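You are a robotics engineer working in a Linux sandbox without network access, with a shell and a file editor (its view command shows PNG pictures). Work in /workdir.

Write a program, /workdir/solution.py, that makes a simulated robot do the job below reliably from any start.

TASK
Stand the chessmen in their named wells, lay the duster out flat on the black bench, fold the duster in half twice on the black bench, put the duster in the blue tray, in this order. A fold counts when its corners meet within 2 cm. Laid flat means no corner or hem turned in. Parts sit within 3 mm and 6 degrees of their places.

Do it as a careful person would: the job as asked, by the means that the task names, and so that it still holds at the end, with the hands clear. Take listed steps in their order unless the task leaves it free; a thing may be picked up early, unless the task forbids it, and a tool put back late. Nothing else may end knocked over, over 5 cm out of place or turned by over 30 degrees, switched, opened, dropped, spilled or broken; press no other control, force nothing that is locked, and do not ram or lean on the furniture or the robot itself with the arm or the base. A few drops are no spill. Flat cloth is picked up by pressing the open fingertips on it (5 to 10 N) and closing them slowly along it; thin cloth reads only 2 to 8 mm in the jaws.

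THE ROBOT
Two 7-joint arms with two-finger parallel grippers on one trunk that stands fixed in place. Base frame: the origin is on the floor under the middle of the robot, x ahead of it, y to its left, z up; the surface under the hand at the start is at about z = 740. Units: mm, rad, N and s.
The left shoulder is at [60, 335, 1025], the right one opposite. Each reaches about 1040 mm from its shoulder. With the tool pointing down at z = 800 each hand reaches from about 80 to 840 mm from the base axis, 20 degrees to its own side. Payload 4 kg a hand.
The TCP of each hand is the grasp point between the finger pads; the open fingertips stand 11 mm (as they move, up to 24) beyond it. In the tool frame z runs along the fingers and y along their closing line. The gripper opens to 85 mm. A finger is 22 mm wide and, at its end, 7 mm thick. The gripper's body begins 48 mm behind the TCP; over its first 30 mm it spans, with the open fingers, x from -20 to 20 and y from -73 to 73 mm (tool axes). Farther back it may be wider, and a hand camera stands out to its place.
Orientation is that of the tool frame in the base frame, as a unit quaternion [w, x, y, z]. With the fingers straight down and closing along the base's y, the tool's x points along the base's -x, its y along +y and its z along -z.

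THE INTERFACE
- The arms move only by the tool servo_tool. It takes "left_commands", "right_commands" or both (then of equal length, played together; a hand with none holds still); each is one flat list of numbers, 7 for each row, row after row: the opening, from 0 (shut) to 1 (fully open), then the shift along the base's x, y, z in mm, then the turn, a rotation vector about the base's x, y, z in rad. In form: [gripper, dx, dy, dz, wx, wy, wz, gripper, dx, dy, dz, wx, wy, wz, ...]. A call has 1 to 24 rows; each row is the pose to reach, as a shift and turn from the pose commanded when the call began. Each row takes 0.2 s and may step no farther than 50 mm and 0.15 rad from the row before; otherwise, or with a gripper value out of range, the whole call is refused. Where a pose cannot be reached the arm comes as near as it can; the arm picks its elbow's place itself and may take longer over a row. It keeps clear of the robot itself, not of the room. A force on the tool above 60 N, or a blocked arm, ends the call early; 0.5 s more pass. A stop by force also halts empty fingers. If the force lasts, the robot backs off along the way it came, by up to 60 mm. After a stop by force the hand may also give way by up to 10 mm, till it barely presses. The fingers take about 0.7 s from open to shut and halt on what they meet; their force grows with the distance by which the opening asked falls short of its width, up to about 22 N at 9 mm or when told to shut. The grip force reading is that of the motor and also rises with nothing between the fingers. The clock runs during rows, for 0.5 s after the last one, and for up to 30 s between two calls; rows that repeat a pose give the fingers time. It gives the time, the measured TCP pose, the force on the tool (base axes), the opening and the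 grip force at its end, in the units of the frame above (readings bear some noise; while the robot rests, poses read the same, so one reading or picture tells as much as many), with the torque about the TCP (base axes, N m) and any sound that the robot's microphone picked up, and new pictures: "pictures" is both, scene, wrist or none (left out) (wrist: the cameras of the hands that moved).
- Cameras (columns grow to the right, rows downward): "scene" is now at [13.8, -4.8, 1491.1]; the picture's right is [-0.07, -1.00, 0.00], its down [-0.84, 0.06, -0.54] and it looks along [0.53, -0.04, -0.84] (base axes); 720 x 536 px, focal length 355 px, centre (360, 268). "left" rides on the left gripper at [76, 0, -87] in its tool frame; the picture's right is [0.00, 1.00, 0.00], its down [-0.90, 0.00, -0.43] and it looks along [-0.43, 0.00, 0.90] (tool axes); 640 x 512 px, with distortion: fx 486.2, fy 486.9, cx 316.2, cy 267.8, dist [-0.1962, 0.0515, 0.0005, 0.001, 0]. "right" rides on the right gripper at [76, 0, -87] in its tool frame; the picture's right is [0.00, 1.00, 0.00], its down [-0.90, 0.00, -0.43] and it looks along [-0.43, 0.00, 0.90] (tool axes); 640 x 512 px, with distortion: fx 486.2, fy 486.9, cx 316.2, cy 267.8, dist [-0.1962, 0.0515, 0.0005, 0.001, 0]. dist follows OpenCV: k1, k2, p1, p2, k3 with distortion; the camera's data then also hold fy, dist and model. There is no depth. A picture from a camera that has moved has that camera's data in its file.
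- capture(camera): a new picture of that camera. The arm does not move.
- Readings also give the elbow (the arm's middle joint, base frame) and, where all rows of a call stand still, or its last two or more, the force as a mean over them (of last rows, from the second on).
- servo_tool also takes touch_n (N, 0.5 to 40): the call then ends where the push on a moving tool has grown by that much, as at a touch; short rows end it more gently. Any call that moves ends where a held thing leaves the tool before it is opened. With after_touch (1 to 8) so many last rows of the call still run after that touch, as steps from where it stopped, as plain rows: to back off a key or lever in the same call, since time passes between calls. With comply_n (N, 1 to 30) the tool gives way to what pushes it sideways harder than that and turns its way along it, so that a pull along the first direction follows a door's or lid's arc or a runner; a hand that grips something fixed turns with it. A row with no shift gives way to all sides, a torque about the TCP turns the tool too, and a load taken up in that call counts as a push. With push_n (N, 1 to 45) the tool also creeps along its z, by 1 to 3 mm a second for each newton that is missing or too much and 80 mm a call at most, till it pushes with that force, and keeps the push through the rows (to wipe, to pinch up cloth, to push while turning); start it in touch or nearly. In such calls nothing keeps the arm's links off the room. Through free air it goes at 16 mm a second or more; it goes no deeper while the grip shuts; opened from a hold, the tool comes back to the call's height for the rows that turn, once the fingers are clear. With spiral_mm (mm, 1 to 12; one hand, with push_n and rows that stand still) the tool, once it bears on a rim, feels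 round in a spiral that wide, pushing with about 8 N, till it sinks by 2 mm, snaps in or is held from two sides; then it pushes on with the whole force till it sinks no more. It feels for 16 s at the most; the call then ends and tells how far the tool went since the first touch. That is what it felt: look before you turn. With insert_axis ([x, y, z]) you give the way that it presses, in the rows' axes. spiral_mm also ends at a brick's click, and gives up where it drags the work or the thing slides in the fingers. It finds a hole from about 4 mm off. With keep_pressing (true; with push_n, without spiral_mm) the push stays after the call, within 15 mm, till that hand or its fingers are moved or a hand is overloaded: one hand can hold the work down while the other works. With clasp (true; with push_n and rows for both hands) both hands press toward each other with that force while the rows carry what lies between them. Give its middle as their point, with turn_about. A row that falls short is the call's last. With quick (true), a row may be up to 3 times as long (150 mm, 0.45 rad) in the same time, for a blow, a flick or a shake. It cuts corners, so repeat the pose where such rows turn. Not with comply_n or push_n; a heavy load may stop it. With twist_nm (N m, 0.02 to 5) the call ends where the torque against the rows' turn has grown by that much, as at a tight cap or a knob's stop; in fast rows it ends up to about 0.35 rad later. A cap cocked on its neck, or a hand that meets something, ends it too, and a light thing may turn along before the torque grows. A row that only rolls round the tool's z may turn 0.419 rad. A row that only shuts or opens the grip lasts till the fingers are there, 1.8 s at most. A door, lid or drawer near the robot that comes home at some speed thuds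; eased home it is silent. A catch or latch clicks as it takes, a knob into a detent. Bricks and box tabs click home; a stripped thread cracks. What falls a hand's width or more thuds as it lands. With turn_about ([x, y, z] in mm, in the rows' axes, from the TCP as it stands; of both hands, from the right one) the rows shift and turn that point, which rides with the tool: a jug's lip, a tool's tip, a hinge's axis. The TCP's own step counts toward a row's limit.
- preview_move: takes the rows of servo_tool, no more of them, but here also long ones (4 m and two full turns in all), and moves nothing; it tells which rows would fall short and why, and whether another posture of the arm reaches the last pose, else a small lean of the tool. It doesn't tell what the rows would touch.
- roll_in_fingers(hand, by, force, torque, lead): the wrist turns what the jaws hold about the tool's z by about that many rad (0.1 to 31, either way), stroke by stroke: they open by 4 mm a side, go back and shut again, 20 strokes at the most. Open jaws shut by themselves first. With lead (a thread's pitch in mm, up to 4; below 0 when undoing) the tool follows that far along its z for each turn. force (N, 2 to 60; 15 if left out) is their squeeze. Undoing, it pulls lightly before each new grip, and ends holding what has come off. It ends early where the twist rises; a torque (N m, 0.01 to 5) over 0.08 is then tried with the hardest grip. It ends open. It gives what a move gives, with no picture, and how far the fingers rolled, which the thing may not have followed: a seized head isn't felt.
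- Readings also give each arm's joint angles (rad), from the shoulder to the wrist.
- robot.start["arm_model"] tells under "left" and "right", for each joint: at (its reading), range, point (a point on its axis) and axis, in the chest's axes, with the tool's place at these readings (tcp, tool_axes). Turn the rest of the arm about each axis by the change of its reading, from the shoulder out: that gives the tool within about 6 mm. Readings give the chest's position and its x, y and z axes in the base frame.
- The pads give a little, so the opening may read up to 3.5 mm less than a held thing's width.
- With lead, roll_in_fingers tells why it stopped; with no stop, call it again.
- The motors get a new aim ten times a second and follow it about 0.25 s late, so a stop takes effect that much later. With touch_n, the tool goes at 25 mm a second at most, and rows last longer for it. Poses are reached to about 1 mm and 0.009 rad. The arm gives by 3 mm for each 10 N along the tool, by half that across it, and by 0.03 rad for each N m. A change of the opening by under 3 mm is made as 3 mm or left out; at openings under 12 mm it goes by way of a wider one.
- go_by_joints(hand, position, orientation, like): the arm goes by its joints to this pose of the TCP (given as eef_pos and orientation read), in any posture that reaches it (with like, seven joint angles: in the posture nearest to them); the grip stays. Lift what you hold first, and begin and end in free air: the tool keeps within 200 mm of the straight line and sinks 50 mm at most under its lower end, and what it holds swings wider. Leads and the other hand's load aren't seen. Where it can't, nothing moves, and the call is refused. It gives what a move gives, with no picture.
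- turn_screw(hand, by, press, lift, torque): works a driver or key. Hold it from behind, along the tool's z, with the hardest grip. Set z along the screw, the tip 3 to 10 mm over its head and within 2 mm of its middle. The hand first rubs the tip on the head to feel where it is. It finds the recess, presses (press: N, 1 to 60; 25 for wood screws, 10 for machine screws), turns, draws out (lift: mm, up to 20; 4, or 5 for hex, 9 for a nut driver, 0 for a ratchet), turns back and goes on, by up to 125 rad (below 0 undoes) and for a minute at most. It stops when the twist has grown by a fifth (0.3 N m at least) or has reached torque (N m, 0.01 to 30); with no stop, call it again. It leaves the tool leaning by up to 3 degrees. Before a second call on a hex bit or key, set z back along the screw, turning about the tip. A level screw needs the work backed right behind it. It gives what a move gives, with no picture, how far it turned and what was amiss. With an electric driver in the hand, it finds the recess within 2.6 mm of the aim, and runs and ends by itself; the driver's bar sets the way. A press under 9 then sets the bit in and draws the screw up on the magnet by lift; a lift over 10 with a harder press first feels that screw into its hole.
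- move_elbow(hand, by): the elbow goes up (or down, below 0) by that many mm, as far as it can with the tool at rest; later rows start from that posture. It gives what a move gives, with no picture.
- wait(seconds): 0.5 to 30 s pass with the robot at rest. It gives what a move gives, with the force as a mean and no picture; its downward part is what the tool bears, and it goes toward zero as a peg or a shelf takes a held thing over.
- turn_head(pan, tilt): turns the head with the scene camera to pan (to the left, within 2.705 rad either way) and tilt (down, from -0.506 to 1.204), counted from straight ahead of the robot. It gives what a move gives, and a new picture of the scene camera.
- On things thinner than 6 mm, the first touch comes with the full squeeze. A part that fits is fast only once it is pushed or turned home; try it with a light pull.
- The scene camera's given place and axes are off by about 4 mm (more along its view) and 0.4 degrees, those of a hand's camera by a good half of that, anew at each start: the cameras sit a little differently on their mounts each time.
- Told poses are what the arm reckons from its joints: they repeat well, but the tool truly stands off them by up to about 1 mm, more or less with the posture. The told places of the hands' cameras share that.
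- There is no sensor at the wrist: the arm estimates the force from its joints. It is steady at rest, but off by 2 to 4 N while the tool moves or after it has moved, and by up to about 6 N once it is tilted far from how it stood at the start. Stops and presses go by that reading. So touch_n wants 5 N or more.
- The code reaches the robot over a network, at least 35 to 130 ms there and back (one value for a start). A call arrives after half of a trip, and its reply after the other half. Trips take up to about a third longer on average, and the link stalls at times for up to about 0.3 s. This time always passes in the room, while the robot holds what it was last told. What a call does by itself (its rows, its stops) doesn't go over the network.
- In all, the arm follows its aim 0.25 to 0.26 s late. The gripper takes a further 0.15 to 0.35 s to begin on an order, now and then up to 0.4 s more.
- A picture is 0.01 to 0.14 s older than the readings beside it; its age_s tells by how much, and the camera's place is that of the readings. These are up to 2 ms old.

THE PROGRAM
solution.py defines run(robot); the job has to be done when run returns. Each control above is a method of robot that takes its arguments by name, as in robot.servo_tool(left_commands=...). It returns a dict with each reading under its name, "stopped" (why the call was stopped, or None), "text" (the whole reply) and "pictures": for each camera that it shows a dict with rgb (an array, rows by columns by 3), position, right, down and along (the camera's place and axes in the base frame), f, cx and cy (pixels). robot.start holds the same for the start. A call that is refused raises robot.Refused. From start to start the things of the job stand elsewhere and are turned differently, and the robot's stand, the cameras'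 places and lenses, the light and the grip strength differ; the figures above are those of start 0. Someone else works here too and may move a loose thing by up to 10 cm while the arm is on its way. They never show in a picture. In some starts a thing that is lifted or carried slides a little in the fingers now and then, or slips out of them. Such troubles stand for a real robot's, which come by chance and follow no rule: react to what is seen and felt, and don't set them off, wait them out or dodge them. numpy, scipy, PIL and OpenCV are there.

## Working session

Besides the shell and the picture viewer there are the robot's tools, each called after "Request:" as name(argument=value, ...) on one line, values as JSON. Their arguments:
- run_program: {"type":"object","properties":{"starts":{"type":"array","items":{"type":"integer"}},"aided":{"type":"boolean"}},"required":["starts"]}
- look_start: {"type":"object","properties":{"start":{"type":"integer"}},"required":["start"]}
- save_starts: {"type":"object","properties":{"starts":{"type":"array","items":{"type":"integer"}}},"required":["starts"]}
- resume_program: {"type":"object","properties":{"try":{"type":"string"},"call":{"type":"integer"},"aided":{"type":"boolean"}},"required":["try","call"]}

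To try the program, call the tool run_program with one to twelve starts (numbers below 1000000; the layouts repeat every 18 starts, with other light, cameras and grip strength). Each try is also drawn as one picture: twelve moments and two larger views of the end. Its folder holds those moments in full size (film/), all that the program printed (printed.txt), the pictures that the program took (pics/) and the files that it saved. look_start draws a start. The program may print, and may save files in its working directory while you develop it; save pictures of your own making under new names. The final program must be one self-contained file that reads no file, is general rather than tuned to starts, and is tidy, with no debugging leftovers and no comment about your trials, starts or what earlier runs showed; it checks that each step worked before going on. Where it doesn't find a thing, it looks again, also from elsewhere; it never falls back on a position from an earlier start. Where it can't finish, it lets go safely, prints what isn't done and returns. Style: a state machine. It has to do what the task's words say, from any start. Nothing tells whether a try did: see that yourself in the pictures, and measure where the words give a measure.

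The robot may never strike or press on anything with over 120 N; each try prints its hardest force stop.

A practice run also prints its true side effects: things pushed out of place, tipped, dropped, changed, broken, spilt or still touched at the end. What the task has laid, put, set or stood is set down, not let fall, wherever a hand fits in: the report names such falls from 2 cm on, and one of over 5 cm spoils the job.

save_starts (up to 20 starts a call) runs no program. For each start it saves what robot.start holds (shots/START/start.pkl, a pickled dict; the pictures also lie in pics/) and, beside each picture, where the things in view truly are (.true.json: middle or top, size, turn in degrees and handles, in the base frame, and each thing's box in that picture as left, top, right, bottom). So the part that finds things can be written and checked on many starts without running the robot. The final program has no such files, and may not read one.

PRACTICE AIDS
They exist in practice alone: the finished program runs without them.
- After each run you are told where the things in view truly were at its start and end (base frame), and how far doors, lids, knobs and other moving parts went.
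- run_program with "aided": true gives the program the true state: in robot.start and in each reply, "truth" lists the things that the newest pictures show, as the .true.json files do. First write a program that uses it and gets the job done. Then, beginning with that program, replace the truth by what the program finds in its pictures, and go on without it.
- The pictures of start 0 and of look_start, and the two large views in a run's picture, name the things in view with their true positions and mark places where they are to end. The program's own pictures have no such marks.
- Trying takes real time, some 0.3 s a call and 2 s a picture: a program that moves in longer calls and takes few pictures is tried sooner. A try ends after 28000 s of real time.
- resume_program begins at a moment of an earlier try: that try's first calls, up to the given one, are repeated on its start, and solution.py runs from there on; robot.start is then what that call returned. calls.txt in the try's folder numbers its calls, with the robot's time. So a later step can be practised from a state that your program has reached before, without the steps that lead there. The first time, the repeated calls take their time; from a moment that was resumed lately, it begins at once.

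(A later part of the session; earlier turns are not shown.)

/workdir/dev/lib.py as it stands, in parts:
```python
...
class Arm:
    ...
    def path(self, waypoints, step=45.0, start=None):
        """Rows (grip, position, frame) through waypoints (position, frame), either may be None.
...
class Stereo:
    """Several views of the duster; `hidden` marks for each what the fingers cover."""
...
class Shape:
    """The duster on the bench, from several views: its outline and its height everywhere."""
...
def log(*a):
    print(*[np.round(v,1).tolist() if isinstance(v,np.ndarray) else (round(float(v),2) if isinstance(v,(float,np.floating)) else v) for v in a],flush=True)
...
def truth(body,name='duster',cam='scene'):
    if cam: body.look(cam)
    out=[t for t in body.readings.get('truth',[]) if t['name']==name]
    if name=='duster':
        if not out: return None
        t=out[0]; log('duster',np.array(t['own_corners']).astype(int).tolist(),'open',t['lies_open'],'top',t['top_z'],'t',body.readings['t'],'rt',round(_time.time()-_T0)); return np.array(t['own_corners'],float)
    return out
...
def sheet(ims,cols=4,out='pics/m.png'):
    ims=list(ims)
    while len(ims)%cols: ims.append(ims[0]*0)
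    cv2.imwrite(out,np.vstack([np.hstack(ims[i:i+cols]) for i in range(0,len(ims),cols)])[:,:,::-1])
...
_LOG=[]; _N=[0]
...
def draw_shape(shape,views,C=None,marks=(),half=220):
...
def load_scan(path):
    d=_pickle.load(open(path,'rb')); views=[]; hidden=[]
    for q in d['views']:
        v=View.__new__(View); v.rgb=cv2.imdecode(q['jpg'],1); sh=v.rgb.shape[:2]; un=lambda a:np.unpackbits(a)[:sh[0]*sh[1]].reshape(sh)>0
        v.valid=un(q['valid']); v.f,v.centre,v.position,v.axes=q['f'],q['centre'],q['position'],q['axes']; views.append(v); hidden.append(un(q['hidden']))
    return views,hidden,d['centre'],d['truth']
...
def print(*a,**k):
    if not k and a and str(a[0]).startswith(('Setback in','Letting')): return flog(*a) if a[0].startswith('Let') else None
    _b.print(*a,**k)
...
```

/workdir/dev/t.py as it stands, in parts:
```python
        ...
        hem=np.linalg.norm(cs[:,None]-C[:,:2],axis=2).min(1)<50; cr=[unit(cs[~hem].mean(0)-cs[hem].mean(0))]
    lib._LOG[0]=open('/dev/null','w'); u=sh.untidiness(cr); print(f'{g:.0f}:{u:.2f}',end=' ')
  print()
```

```bash
cd /workdir; cat > dev/gaps.py <<'EOF'
import re,sys,glob,json,numpy as np
want=sys.argv[2] if len(sys.argv)>2 else 'second_fold'
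for f in sorted(glob.glob(f'runs/{sys.argv[1]}_start*/log.txt'),key=lambda f:int(f.split('start')[1].split('/')[0])):
    L=open(f).read().splitlines(); st=None; hang=''
    for i,l in enumerate(L):
        w=l.split()
        if not w: continue
        if w[0]=='STATE' and w[1]!='examine': st=w[1]
        if w[0]=='hang': hang=' '.join(w[4:])
        if w[0]=='scan' and w[1]!='by' and st==want:
            C=np.array(json.loads(re.search(r'\[\[.*\]\]',l).group())); D=np.linalg.norm(C[:,None]-C,axis=2)
            u=[x for x in L[i:i+12] if 'untidy' in x][:1]
            ref=np.append(np.median(C[:,:2],0),740) if want!='first_fold' else np.array([0,0,740])
            print(f[9:-8],'scan',w[1],hang,'gap',round(D.max() if want!='first_fold' else np.sort(D,1)[:,1].max()),(C-ref).round().astype(int).tolist(),u and u[0][11:]); st=None
EOF
python3 dev/gaps.py 060; echo; python3 dev/gaps.py 060 first_fold; echo; python3 dev/gaps.py 060 put_in_tray; cat dev/snaps.py dev/seq2.py
```

```text
start0 scan 10 [483.8, -113.6] -12 0.2 4 gap 21 [[2, 2, 1], [18, -3, 1], [-2, 2, 1], [-3, -2, 2]] [0.64, 0.13, 0.34, 0.59, 0.25, 1.01, -0.09] [143.9, 145.0, 151.3, 146.5]
start1 scan 16 [522.5, 44.0] 0 0.2 1 gap 11 [[8, 1, 1], [-2, -2, 1], [-2, 1, 1], [2, -1, 3]] [0.31, 0.16, 0.15, 0.13, 0.43, 0.6, -0.05] [144.9, 143.3, 148.9, 147.4]
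start2 scan 23 [516.5, 30.0] 0 0.2 -1 gap 9 [[2, 0, 4], [4, 0, 1], [-4, -4, 1], [-2, 2, 1]] [0.63, 0.25, 0.27, 0.39, 0.48, 0.76, -0.05] [145.2, 141.5, 146.8, 151.2]
start3 scan 16 [500.5, -53.0] 0 0.2 0 gap 16 [[-3, 0, 1], [-1, -4, 4], [1, 10, 5], [13, 0, 1]] [0.73, 0.23, 0.51, 0.59, 0.3, 0.6, -0.12] [146.7, 141.8, 147.7, 152.0]
start6 scan 11 [468.5, -38.0] 0 0.2 14 gap 15 [[8, -2, 2], [0, 2, 4], [-4, 4, 2], [0, -2, 2]] [0.65, 0.22, 0.31, 0.53, 0.39, 0.54, -0.14] [151.4, 145.5, 142.1, 149.5]
start8 scan 16 [568.5, -46.0] 0 0.2 16 gap 122 [[0, 19, 1], [70, -68, 1], [-40, -16, 1], [0, 16, 1]] [2.32, 0.71, 3.57, 5.16, 1.34, 1.88, -0.09] [160.1, 143.9, 132.4, 163.9]
start8 scan 27 [568.5, -46.0] 0 0.2 17 gap 26 [[15, 2, 1], [-7, -11, 1], [-4, 0, 7], [4, 0, 4]] [0.46, 0.36, 0.78, 0.96, 0.39, 1.92, 0.15] [139.4, 142.7, 149.9, 146.1]
start11 scan 7 [570.5, -40.0] 0 0.2 15 gap 19 [[-3, -2, 1], [-2, 0, 1], [2, 6, 6], [16, 0, 1]] [0.36, 0.2, 0.22, 0.3, 0.47, 0.77, 0.01] [142.4, 143.6, 149.2, 147.4]
start12 scan 9 [414.5, -66.0] 0 0.2 3 gap 14 [[0, 0, 7], [11, 2, 1], [-2, -2, 2], [0, 0, 3]] [0.03, 0.21, 0.36, 0.5, 0.27, 0.62, 0.05] [146.6, 142.3, 145.4, 146.7]
start13 scan 10 [518.5, -54.0] 0 0.2 -1 gap 13 [[-1, 0, 1], [10, 0, 1], [1, -3, 8], [-1, 0, 7]] [0.3, 0.2, 0.18, 0.3, 0.4, 0.54, 0.01] [148.7, 146.6, 142.6, 144.2]
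start14 scan 12 [480.5, -40.0] 0 0.2 0 gap 10 [[1, 2, 8], [7, 0, 1], [-2, -2, 2], [-1, 0, 7]] [0.52, 0.18, 0.25, 0.34, 0.39, 0.58, -0.03] [145.3, 142.9, 145.4, 150.4]
start16 scan 16 [522.5, -31.0] 0 0.2 -15 gap 21 [[0, -1, 2], [-2, 3, 1], [0, 1, 1], [20, -1, 2]] [0.18, 0.06, 0.26, 0.24, 0.4, 0.99, -0.07] [147.4, 147.8, 145.3, 145.7]
start17 scan 9 [500.5, -25.0] 0 0.2 -1 gap 17 [[0, 0, 1], [0, 0, 2], [-1, -2, 6], [15, 0, 1]] [0.42, 0.09, 0.31, 0.35, 0.23, 0.64, -0.11] [149.6, 146.7, 144.7, 146.0]

start0 scan 9 [410.9, -200.8] -105 0.1 -16 gap 7 [[301, -39, 1], [585, -116, 1], [591, -119, 1], [303, -45, 1]] [0.37, 0.26, 0.71, 0.81, 0.27, 0.48, -0.11] [295.2, 143.7, 297.4, 145.9]
start1 scan 15 [472.0, -34.5] -90 0.5 2 gap 5 [[624, 94, 2], [621, 91, 1], [326, 95, 1], [331, 95, 1]] [0.39, 0.2, 0.34, 0.47, 0.41, 0.52, -0.09] [145.5, 292.5, 144.3, 297.6]
start2 scan 22 [466.0, -48.5] -90 0.5 2 gap 3 [[321, 79, 1], [612, 81, 3], [614, 79, 1], [318, 78, 1]] [0.27, 0.11, 0.37, 0.49, 0.25, 0.61, -0.27] [148.0, 296.2, 145.3, 294.2]
start3 scan 15 [450.0, -181.5] -90 0.1 2 gap 13 [[602, -59, 1], [309, -62, 2], [301, -52, 2], [596, -52, 5]] [0.38, 0.16, 0.43, 0.58, 0.17, 0.36, -0.16] [145.4, 295.1, 144.8, 297.5]
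start6 scan 10 [461.5, -27.0] 75 0.5 74 gap 27 [[571, -190, 1], [286, -116, 1], [285, -110, 1], [557, -167, 1]] [0.37, -0.02, 0.34, 0.43, 0.23, 0.33, -0.36] [295.4, 146.7, 297.4, 147.9]
start8 scan 15 [538.7, -153.8] -105 0.3 74 gap 5 [[433, 10, 2], [718, -69, 8], [716, -72, 6], [438, 9, 1]] [0.17, 0.14, 0.32, 0.37, 0.22, 0.45, -0.1] [292.3, 147.0, 295.0, 145.0]
start8 scan 26 [538.7, -153.8] -105 0.3 74 gap 6 [[720, -72, 5], [715, -72, 1], [432, 7, 5], [435, 9, 5]] [0.17, 0.32, 0.41, 0.45, 0.41, 0.56, 0.03] [291.3, 146.6, 295.0, 143.0]
start11 scan 6 [515.9, -106.8] -105 0.3 83 gap 7 [[693, -23, 1], [410, 55, 1], [406, 57, 6], [691, -19, 1]] [0.13, 0.09, 0.39, 0.38, 0.21, 0.32, -0.13] [292.0, 146.8, 294.6, 146.2]
start12 scan 8 [414.0, -244.5] -90 0.1 -88 gap 9 [[270, -116, 5], [563, -128, 7], [567, -133, 1], [271, -119, 1]] [0.31, 0.08, 0.64, 0.62, 0.19, 0.37, -0.15] [292.3, 146.6, 296.7, 145.6]
start13 scan 9 [468.0, 24.5] 90 0.5 2 gap 13 [[620, -104, 2], [615, -100, 13], [324, -105, 7], [325, -104, 5]] [0.31, 0.07, 0.35, 0.46, 0.24, 0.36, -0.29] [296.7, 145.8, 295.9, 146.9]
start14 scan 11 [465.0, -90.5] -90 0.3 1 gap 5 [[317, 39, 3], [611, 38, 2], [615, 36, 1], [319, 37, 2]] [0.27, -0.04, 0.21, 0.33, 0.11, 0.35, -0.36] [293.5, 147.6, 296.3, 148.0]
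start16 scan 15 [478.5, -20.0] 105 0.5 -76 gap 8 [[365, -182, 1], [371, -177, 1], [654, -102, 1], [649, -107, 1]] [0.64, 0.1, 0.41, 0.56, 0.22, 0.34, -0.26] [145.9, 300.6, 145.4, 294.6]
start17 scan 8 [450.0, 3.5] 90 0.5 -2 gap 12 [[603, -122, 1], [306, -125, 1], [300, -126, 4], [594, -126, 8]] [0.93, -0.03, 0.7, 0.87, 0.43, 0.54, -0.58] [304.2, 146.8, 295.5, 148.8]

start1 scan 17 [491.0, -257.0] 0 0.5 6 gap 14 [[7, 4, 5], [1, -2, 5], [-1, 2, 6], [-1, -8, 7]] [0.44, 0.17, 0.29, 0.46, 0.21, 1.15, -0.05] [147.2, 143.8, 143.2, 149.8]
start2 scan 24 [489.8, -262.5] -1 0.5 8 gap 4 [[0, 0, 8], [2, -2, 5], [0, 0, 5], [-2, 0, 6]] [0.08, 0.16, 0.33, 0.44, 0.17, 0.52, 0.03] [146.2, 143.2, 144.5, 147.1]
start3 scan 17 [489.5, -360.0] 0 0.5 10 gap 10 [[-2, 0, 5], [2, -2, 8], [-2, 6, 9], [2, 0, 5]] [0.65, 0.24, 0.32, 0.31, 0.25, 0.57, 0.01] [144.8, 141.6, 144.8, 151.4]
start6 scan 12 [490.6, -453.1] 0 0.5 -9 gap 9 [[6, -4, 6], [0, 2, 8], [0, 2, 7], [0, -2, 6]] [0.25, 0.22, 0.16, 0.26, 0.27, 0.44, 0.01] [148.2, 143.4, 142.2, 148.4]
start11 scan 8 [591.6, -307.5] 0 0.5 12 gap 11 [[-2, 0, 6], [-3, -2, 6], [2, 6, 11], [3, 0, 5]] [0.39, 0.19, 0.39, 0.61, 0.24, 0.52, 0.03] [142.8, 143.2, 145.9, 149.5]
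start12 scan 10 [491.2, -408.5] 0 0.5 7 gap 8 [[0, 0, 12], [4, 0, 5], [0, 1, 6], [0, -1, 6]] [0.12, 0.12, 0.31, 0.55, 0.12, 0.61, 0.04] [147.4, 145.4, 144.4, 144.1]
start13 scan 11 [540.3, -352.7] 0 0.5 -11 gap 10 [[-2, -2, 5], [2, 2, 5], [2, -1, 14], [-2, 1, 14]] [0.36, 0.12, 0.18, 0.33, 0.22, 0.4, -0.16] [149.2, 144.1, 147.0, 148.1]
start14 scan 13 [491.5, -307.8] 0 0.5 7 gap 9 [[0, 3, 12], [2, -2, 5], [0, 2, 6], [-2, -2, 10]] [0.28, 0.14, 0.27, 0.45, 0.16, 0.61, 0.04] [148.6, 144.6, 143.6, 144.1]
start16 scan 17 [541.8, -501.7] 0 0.3 -8 gap 8 [[-2, -2, 7], [-1, 2, 6], [1, -4, 6], [2, 4, 5]] [0.38, 0.17, 0.37, 0.62, 0.26, 0.81, 0.0] [149.3, 145.7, 143.0, 144.7]
start17 scan 10 [489.9, -402.9] 0 0.5 -9 gap 8 [[2, -6, 6], [-2, 2, 6], [-2, -2, 10], [2, 2, 5]] [0.87, 0.19, 0.46, 0.75, 0.37, 0.38, -0.09] [153.1, 144.0, 142.6, 146.4]
import sys,glob,cv2,numpy as np
# snaps.py RUN [pattern]: one row per start with the snapshots and the scans after folds
rows=[]
for d in sorted(glob.glob(f'runs/{sys.argv[1]}*'),key=lambda f:int(f.split('start')[1])):
    F=[f for f in sorted(glob.glob(d+'/snap*.png')) if len(sys.argv)<3 or any(k in f for k in sys.argv[2].split(','))]
    for f in F:
        im=cv2.imread(f); cv2.putText(im,d.split('start')[1],(3,194),0,.6,(0,255,0),2); rows.append(im)
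n=6; rows=rows[:48]
while len(rows)%n: rows.append(rows[0]*0)
cv2.imwrite('pics/m.png',np.vstack([np.hstack(rows[i:i+n]) for i in range(0,len(rows),n)]))
import re,sys,glob,json,numpy as np,cv2
# seq2.py RUN_startS[:first-last] ...: the scans in order, with the step that led to each
ims=[]
for arg in sys.argv[1:]:
    name,*r=arg.split(':'); lo,hi=map(int,r[0].split('-')) if r else (0,99); d=f'runs/{name}/'; info=[]
    for l in open(d+'log.txt'):
        w=l.split()
        if not w: continue
        if w[0]=='STATE' and w[1] not in('examine','spread'): info=[w[1][:6]]
        if w[0]=='spread': info=[w[3]]
        if w[0]=='stretched' and info: info+=[f'w{float(w[1]):.0f} T{float(w[2]):.1f} o{w[3]},{w[4]}']
        if w[:2]==['fit','in']: info+=[f'f{w[2]},{float(w[3]):.0f}']
        if w[0]=='scan' and w[1]!='by':
            if lo<=int(w[1])<=hi:
                a=cv2.imread(d+f'scan{int(w[1]):02d}.png'); im=cv2.resize(np.vstack([a[20:420,20:-20],a[460:-20,20:-20]]),(228,456),interpolation=cv2.INTER_AREA); im=cv2.copyMakeBorder(im,30,0,0,0,0)
                cv2.putText(im,f'{name[9:]}-{w[1]} a{float(w[3])*100:.0f} '+' '.join(info[:1]+info[2:]),(3,12),0,.45,(255,255,255),1);cv2.putText(im,' '.join(info[1:2]),(3,27),0,.45,(255,255,255),1); ims.append(im)
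            info=[]
n=min(8,len(ims))
while len(ims)%n: ims.append(ims[0]*0)
cv2.imwrite('pics/m.png',np.vstack([np.hstack(ims[i:i+n]) for i in range(0,len(ims),n)]))
```

```bash
cd /workdir; cat > dev/zoom.py <<'EOF'
import sys; sys.path.insert(0,'dev')
import lib; from lib import *
lib._LOG.append(open('/dev/null','w'))
# zoom.py RUN_startS:scan ... : enlarged picture and heights
ims=[]; half=int(sys.argv[1])
for a in sys.argv[2:]:
    run,n=a.split(':'); views,hidden,c,t=load_scan(f'runs/{run}/scan{int(n):02d}.pkl'); s=Shape(Stereo(views,hidden),c)
    im=draw_shape(s,views,np.array(t['own_corners']),half=half); im=cv2.resize(im,(380,760),interpolation=cv2.INTER_CUBIC); cv2.putText(im,a,(3,16),0,.55,(255,255,255),2); ims.append(im)
sheet(ims,min(len(ims),5))
EOF
python3 dev/zoom.py 100 060_start0:10 060_start16:16 060_start17:9 060_start11:7 060_start8:27
```

```text
(no output)
```

View /workdir/pics/m.png

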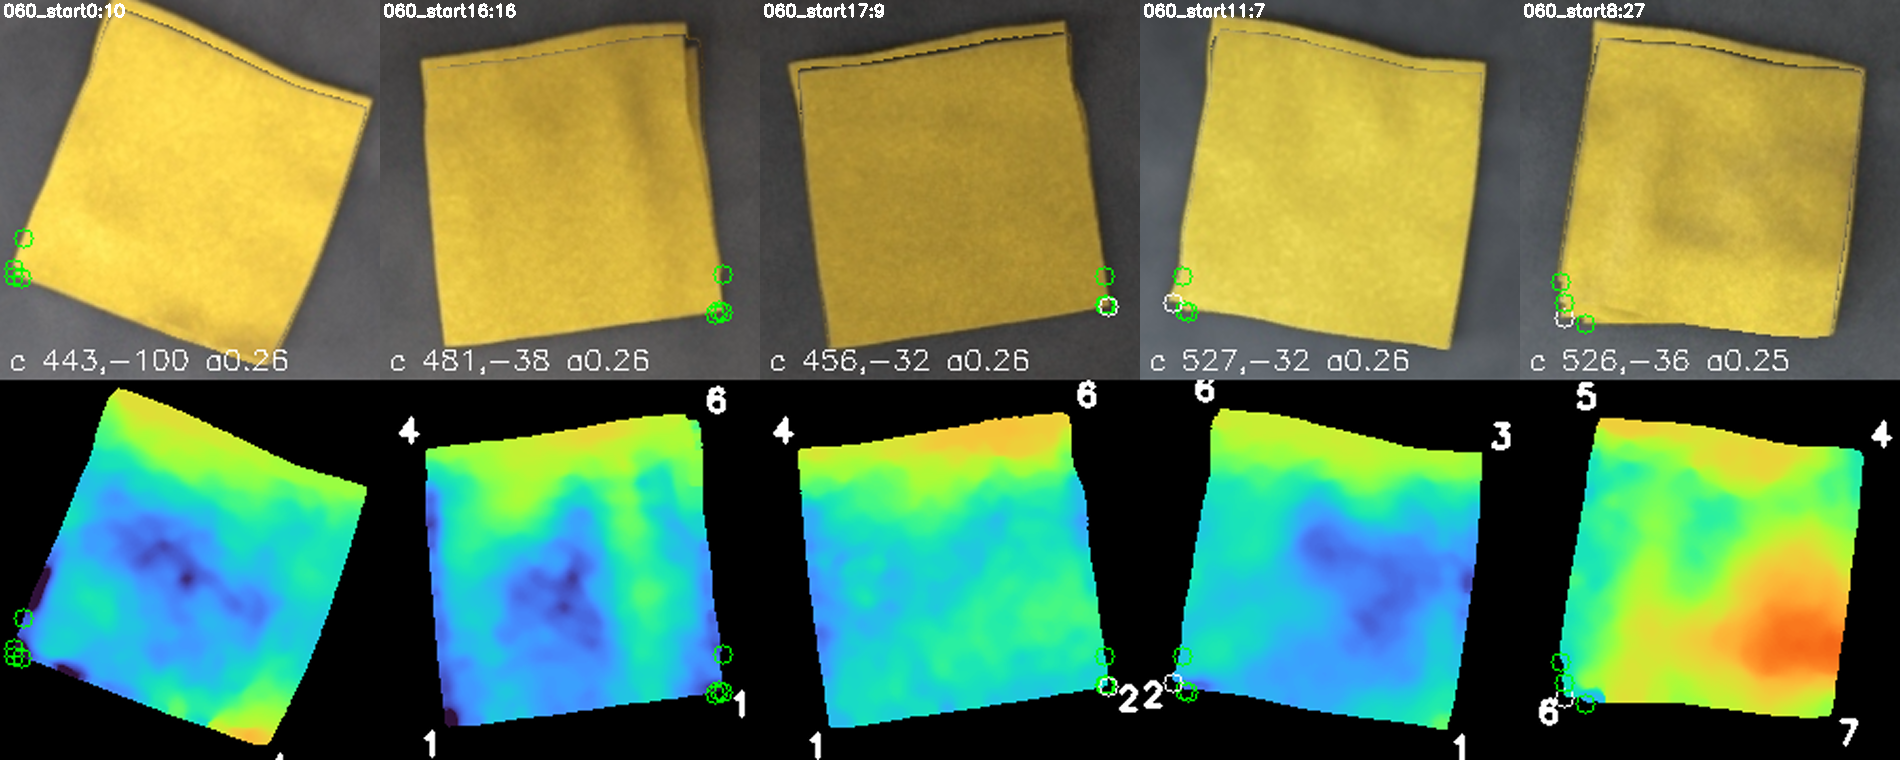

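```bash
cd /workdir; for s in 0 16 17 11 3 12 8; do echo "== $s"; awk '/STATE second_fold/{p=1} /STATE (put_in|spread|find|move)/{p=0} p&&/snap|hang|stretched|^scan [0-9]/' runs/060_start$s/log.txt | cut -c1-210; done
```

```text
== 0
 hang 5.7 1.62 2 [483.8, -113.6] -12 0.2 4
  snap arch call 443 l [441.1, -93.3, 763.7] 60.4 r [411.2, -200.1, 795.4] 3.2 [[-121, 20, -23], [112, -37, -22], [119, -39, -23], [-119, 17, -23]]
  snap caught call 446 l [440.7, -95.0, 758.5] 4.4 r [411.1, -200.1, 795.4] 3.2 [[-102, 26, -17], [90, -14, -16], [100, -16, -17], [-106, 21, -17]]
  stretched 122.45 1.46 3.6 3.2
  snap hang call 452 l [181.9, 11.9, 907.9] 3.6 r [157.0, -105.3, 908.2] 3.2 [[11, 143, -105], [22, 137, -97], [17, 139, -114], [10, 136, -113]]
  snap laid call 455 l [496.5, -55.2, 751.3] 3.6 r [471.8, -173.3, 750.6] 3.2 [[-69, 166, -10], [-54, 160, -10], [-73, 165, -10], [-74, 161, -9]]
scan 10 area 0.26 floor 1.14 true 0.26 [[402.0, -7.0, 741.0], [418.0, -12.0, 741.0], [398.0, -7.0, 741.0], [397.0, -11.0, 742.0]] t 827.5 rt 1402.7
== 16
 hang 3.74 0.35 2 [522.5, -31.0] 0 0.2 -15
  snap arch call 591 l [479.6, -17.5, 796.1] 2.4 r [507.9, -125.0, 763.4] 60.4 [[-128, -22, -22], [-123, -20, -22], [123, 42, -22], [118, 38, -22]]
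  snap caught call 594 l [479.5, -17.5, 796.1] 2.4 r [507.1, -122.9, 758.3] 3.2 [[-105, -28, -16], [-105, -25, -17], [109, 26, -17], [99, 19, -17]]
  stretched 122.33 2.69 2.4 2.7
  snap hang call 600 l [233.1, 28.8, 908.4] 2.4 r [232.6, -91.9, 907.6] 2.7 [[-23, -11, -118], [-1, -15, -123], [20, -17, -123], [14, -12, -109]]
  snap laid call 603 l [522.4, 29.3, 751.1] 2.4 r [523.4, -90.0, 756.4] 3.2 [[-107, -28, -14], [-108, -24, -15], [-106, -26, -15], [-87, -27, -15]]
scan 16 area 0.26 floor 1.17 true 0.26 [[417.0, -118.0, 742.0], [416.0, -114.0, 741.0], [418.0, -116.0, 741.0], [437.0, -118.0, 742.0]] t 1161.6 rt 2189.16
== 17
 hang 3.95 0.3 2 [500.5, -25.0] 0 0.2 -1
  snap arch call 386 l [450.4, 5.1, 796.4] 2.4 r [451.5, -109.1, 763.8] 60.5 [[126, 12, -23], [-119, 8, -23], [-124, 9, -20], [117, 9, -17]]
  snap caught call 389 l [450.4, 5.2, 796.4] 2.4 r [451.1, -107.3, 758.5] 4.1 [[110, -2, -18], [-110, 2, -18], [-111, -1, -15], [102, -4, -11]]
  stretched 125.01 -0.76 2.4 4.1
  snap hang call 395 l [182.3, 36.8, 907.5] 2.4 r [182.2, -86.6, 908.1] 4.1 [[-6, -19, -118], [-7, -18, -118], [-23, -22, -110], [8, -19, -108]]
  snap laid call 398 l [500.5, 36.2, 751.2] 2.4 r [501.8, -85.2, 752.8] 3.1 [[-105, -28, -12], [-105, -28, -11], [-105, -30, -8], [-89, -27, -12]]
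scan 9 area 0.26 floor 0.0 true 0.26 [[396.0, -113.0, 741.0], [396.0, -114.0, 742.0], [395.0, -115.0, 746.0], [411.0, -113.0, 741.0]] t 699.4 rt 1144.16
== 11
 hang 3.47 0.62 2 [570.5, -40.0] 0 0.2 15
  snap arch call 357 l [544.9, 2.0, 763.0] 60.8 r [516.2, -106.6, 795.6] 2.4 [[118, -44, -22], [-122, 22, -22], [-126, 22, -18], [116, -39, -22]]
  snap caught call 360 l [544.4, 0.4, 757.4] 3.2 r [516.3, -106.6, 795.7] 2.4 [[107, -28, -16], [-106, 29, -16], [-104, 33, -13], [104, -23, -16]]
  stretched 123.7 0.78 3.2 2.4
  snap hang call 366 l [289.0, 20.5, 907.9] 3.2 r [288.6, -101.2, 908.1] 2.4 [[6, 137, -120], [-10, 139, -116], [-33, 144, -105], [13, 140, -109]]
  snap laid call 369 l [570.4, 20.7, 755.1] 3.2 r [570.8, -100.4, 751.5] 2.4 [[-107, 142, -11], [-106, 144, -11], [-103, 151, -6], [-89, 145, -11]]
scan 7 area 0.25 floor 1.33 true 0.26 [[463.0, 43.0, 741.0], [464.0, 45.0, 741.0], [468.0, 51.0, 746.0], [482.0, 46.0, 741.0]] t 641.5 rt 1032.88
== 3
 hang 4.54 0.77 2 [500.5, -53.0] 0 0.2 0
  snap arch call 577 l [450.7, -69.0, 763.3] 60.5 r [449.9, -180.9, 796.8] 2.5 [[127, -14, -22], [-119, -16, -21], [-127, -10, -21], [121, -8, -17]]
  snap caught call 580 l [450.7, -70.7, 758.0] 3.2 r [450.0, -180.9, 796.9] 2.5 [[107, 3, -17], [-105, -5, -16], [-110, 2, -15], [99, 7, -12]]
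  stretched 122.6 -0.25 3.2 2.5
  snap hang call 586 l [183.1, 6.9, 908.4] 3.2 r [182.2, -113.3, 907.7] 2.5 [[12, 136, -116], [-12, 131, -111], [-9, 150, -103], [25, 131, -104]]
  snap laid call 589 l [500.7, 7.1, 753.8] 3.2 r [500.7, -113.9, 750.5] 2.5 [[-105, 144, -10], [-104, 140, -8], [-101, 154, -7], [-90, 142, -10]]
scan 16 area 0.26 floor 1.32 true 0.26 [[395.0, 31.0, 741.0], [397.0, 27.0, 744.0], [399.0, 40.0, 745.0], [411.0, 30.0, 741.0]] t 1094.8 rt 2206.2
== 12
 hang 24.75 20.95 2 [414.5, -66.0] 0 0.2 3
  snap arch call 420 l [418.0, -138.5, 763.2] 60.0 r [412.2, -250.9, 796.2] 2.8 [[-123, -7, -18], [124, -19, -15], [129, -23, -22], [-123, -7, -22]]
  snap caught call 423 l [417.8, -140.3, 757.7] 4.4 r [412.2, -250.9, 796.2] 2.8 [[-108, 1, -12], [104, -2, -10], [110, -5, -17], [-110, 1, -17]]
  stretched 122.19 0.26 4.4 2.8
  snap hang call 429 l [188.7, -5.8, 907.7] 4.4 r [188.6, -126.7, 907.9] 2.8 [[-25, 142, -108], [7, 136, -111], [-3, 137, -119], [-4, 135, -118]]
  snap laid call 431 l [414.5, -6.3, 752.9] 4.8 r [415.0, -126.3, 750.8] 2.8 [[-107, 145, -4], [-97, 146, -10], [-110, 142, -9], [-109, 144, -8]]
scan 9 area 0.25 floor 0.0 true 0.26 [[307.0, 19.0, 747.0], [318.0, 21.0, 741.0], [305.0, 17.0, 742.0], [307.0, 19.0, 743.0]] t 749.8 rt 1222.67
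== 8
 hang 3.78 0.97 2 [568.5, -46.0] 0 0.2 16
  snap arch call 547 l [571.9, -50.8, 763.2] 60.3 r [540.9, -157.1, 796.6] 1.9 [[-137, 15, -21], [128, -52, -17], [126, -55, -18], [-134, 17, -21]]
  snap caught call 550 l [571.6, -52.2, 757.8] 3.0 r [540.9, -157.1, 796.5] 1.9 [[-110, 25, -14], [128, -51, -12], [126, -54, -13], [-109, 26, -15]]
  stretched 123.27 0.44 3.0 1.9
  snap hang call 556 l [292.8, 15.4, 908.1] 3.0 r [292.9, -106.1, 908.3] 1.9 [[-24, 131, -113], [35, 100, -150], [24, 105, -153], [-23, 129, -115]]
  snap laid call 559 l [569.5, 14.4, 754.3] 3.0 r [569.1, -106.9, 750.0] 1.9 [[-107, 145, -9], [-37, 59, -9], [-147, 111, -9], [-106, 142, -9]]
scan 16 area 0.26 floor 0.0 true 0.27 [[462.0, 39.0, 741.0], [532.0, -48.0, 741.0], [422.0, 4.0, 741.0], [463.0, 36.0, 741.0]] t 1009.5 rt 1943.99
 hang 3.84 0.97 2 [568.5, -46.0] 0 0.2 17
  snap arch call 819 l [573.7, -52.4, 763.1] 59.9 r [540.8, -158.6, 797.3] 1.9 [[125, -48, -19], [124, -44, -22], [-139, 22, -18], [-137, 23, -17]]
  snap caught call 822 l [573.2, -53.9, 758.2] 3.0 r [540.8, -158.5, 797.2] 1.9 [[104, -25, -12], [108, -29, -17], [-107, 35, -14], [-102, 36, -15]]
  stretched 121.83 0.53 3.0 1.9
  snap hang call 828 l [292.6, 13.9, 908.3] 3.0 r [292.3, -106.0, 908.3] 1.9 [[14, 144, -109], [-4, 134, -123], [-14, 141, -123], [-12, 135, -114]]
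  snap laid call 831 l [568.5, 12.3, 757.2] 3.3 r [568.7, -105.9, 752.2] 1.9 [[-90, 148, -11], [-112, 136, -11], [-109, 147, -6], [-100, 147, -8]]
scan 27 area 0.25 floor 0.0 true 0.25 [[478.0, 43.0, 741.0], [456.0, 30.0, 741.0], [459.0, 41.0, 747.0], [467.0, 41.0, 744.0]] t 1565.3 rt 3575.5
```

```bash
cd /workdir; python3 - <<'EOF'
import glob,cv2,numpy as np
rows=[]
for s in (0,16,17,11,3,8):
    F=sorted(glob.glob(f'runs/060_start{s}/snap*.png')); k=[i for i,f in enumerate(F) if 'arch' in f][0]
    r=[cv2.imread(f) for f in F[k-2:k+4]]
    cv2.putText(r[0],str(s),(3,194),0,.6,(0,255,0),2); rows.append(np.hstack(r))
cv2.imwrite('pics/m.png',np.vstack(rows))
EOF
```

```text
(no output)
```

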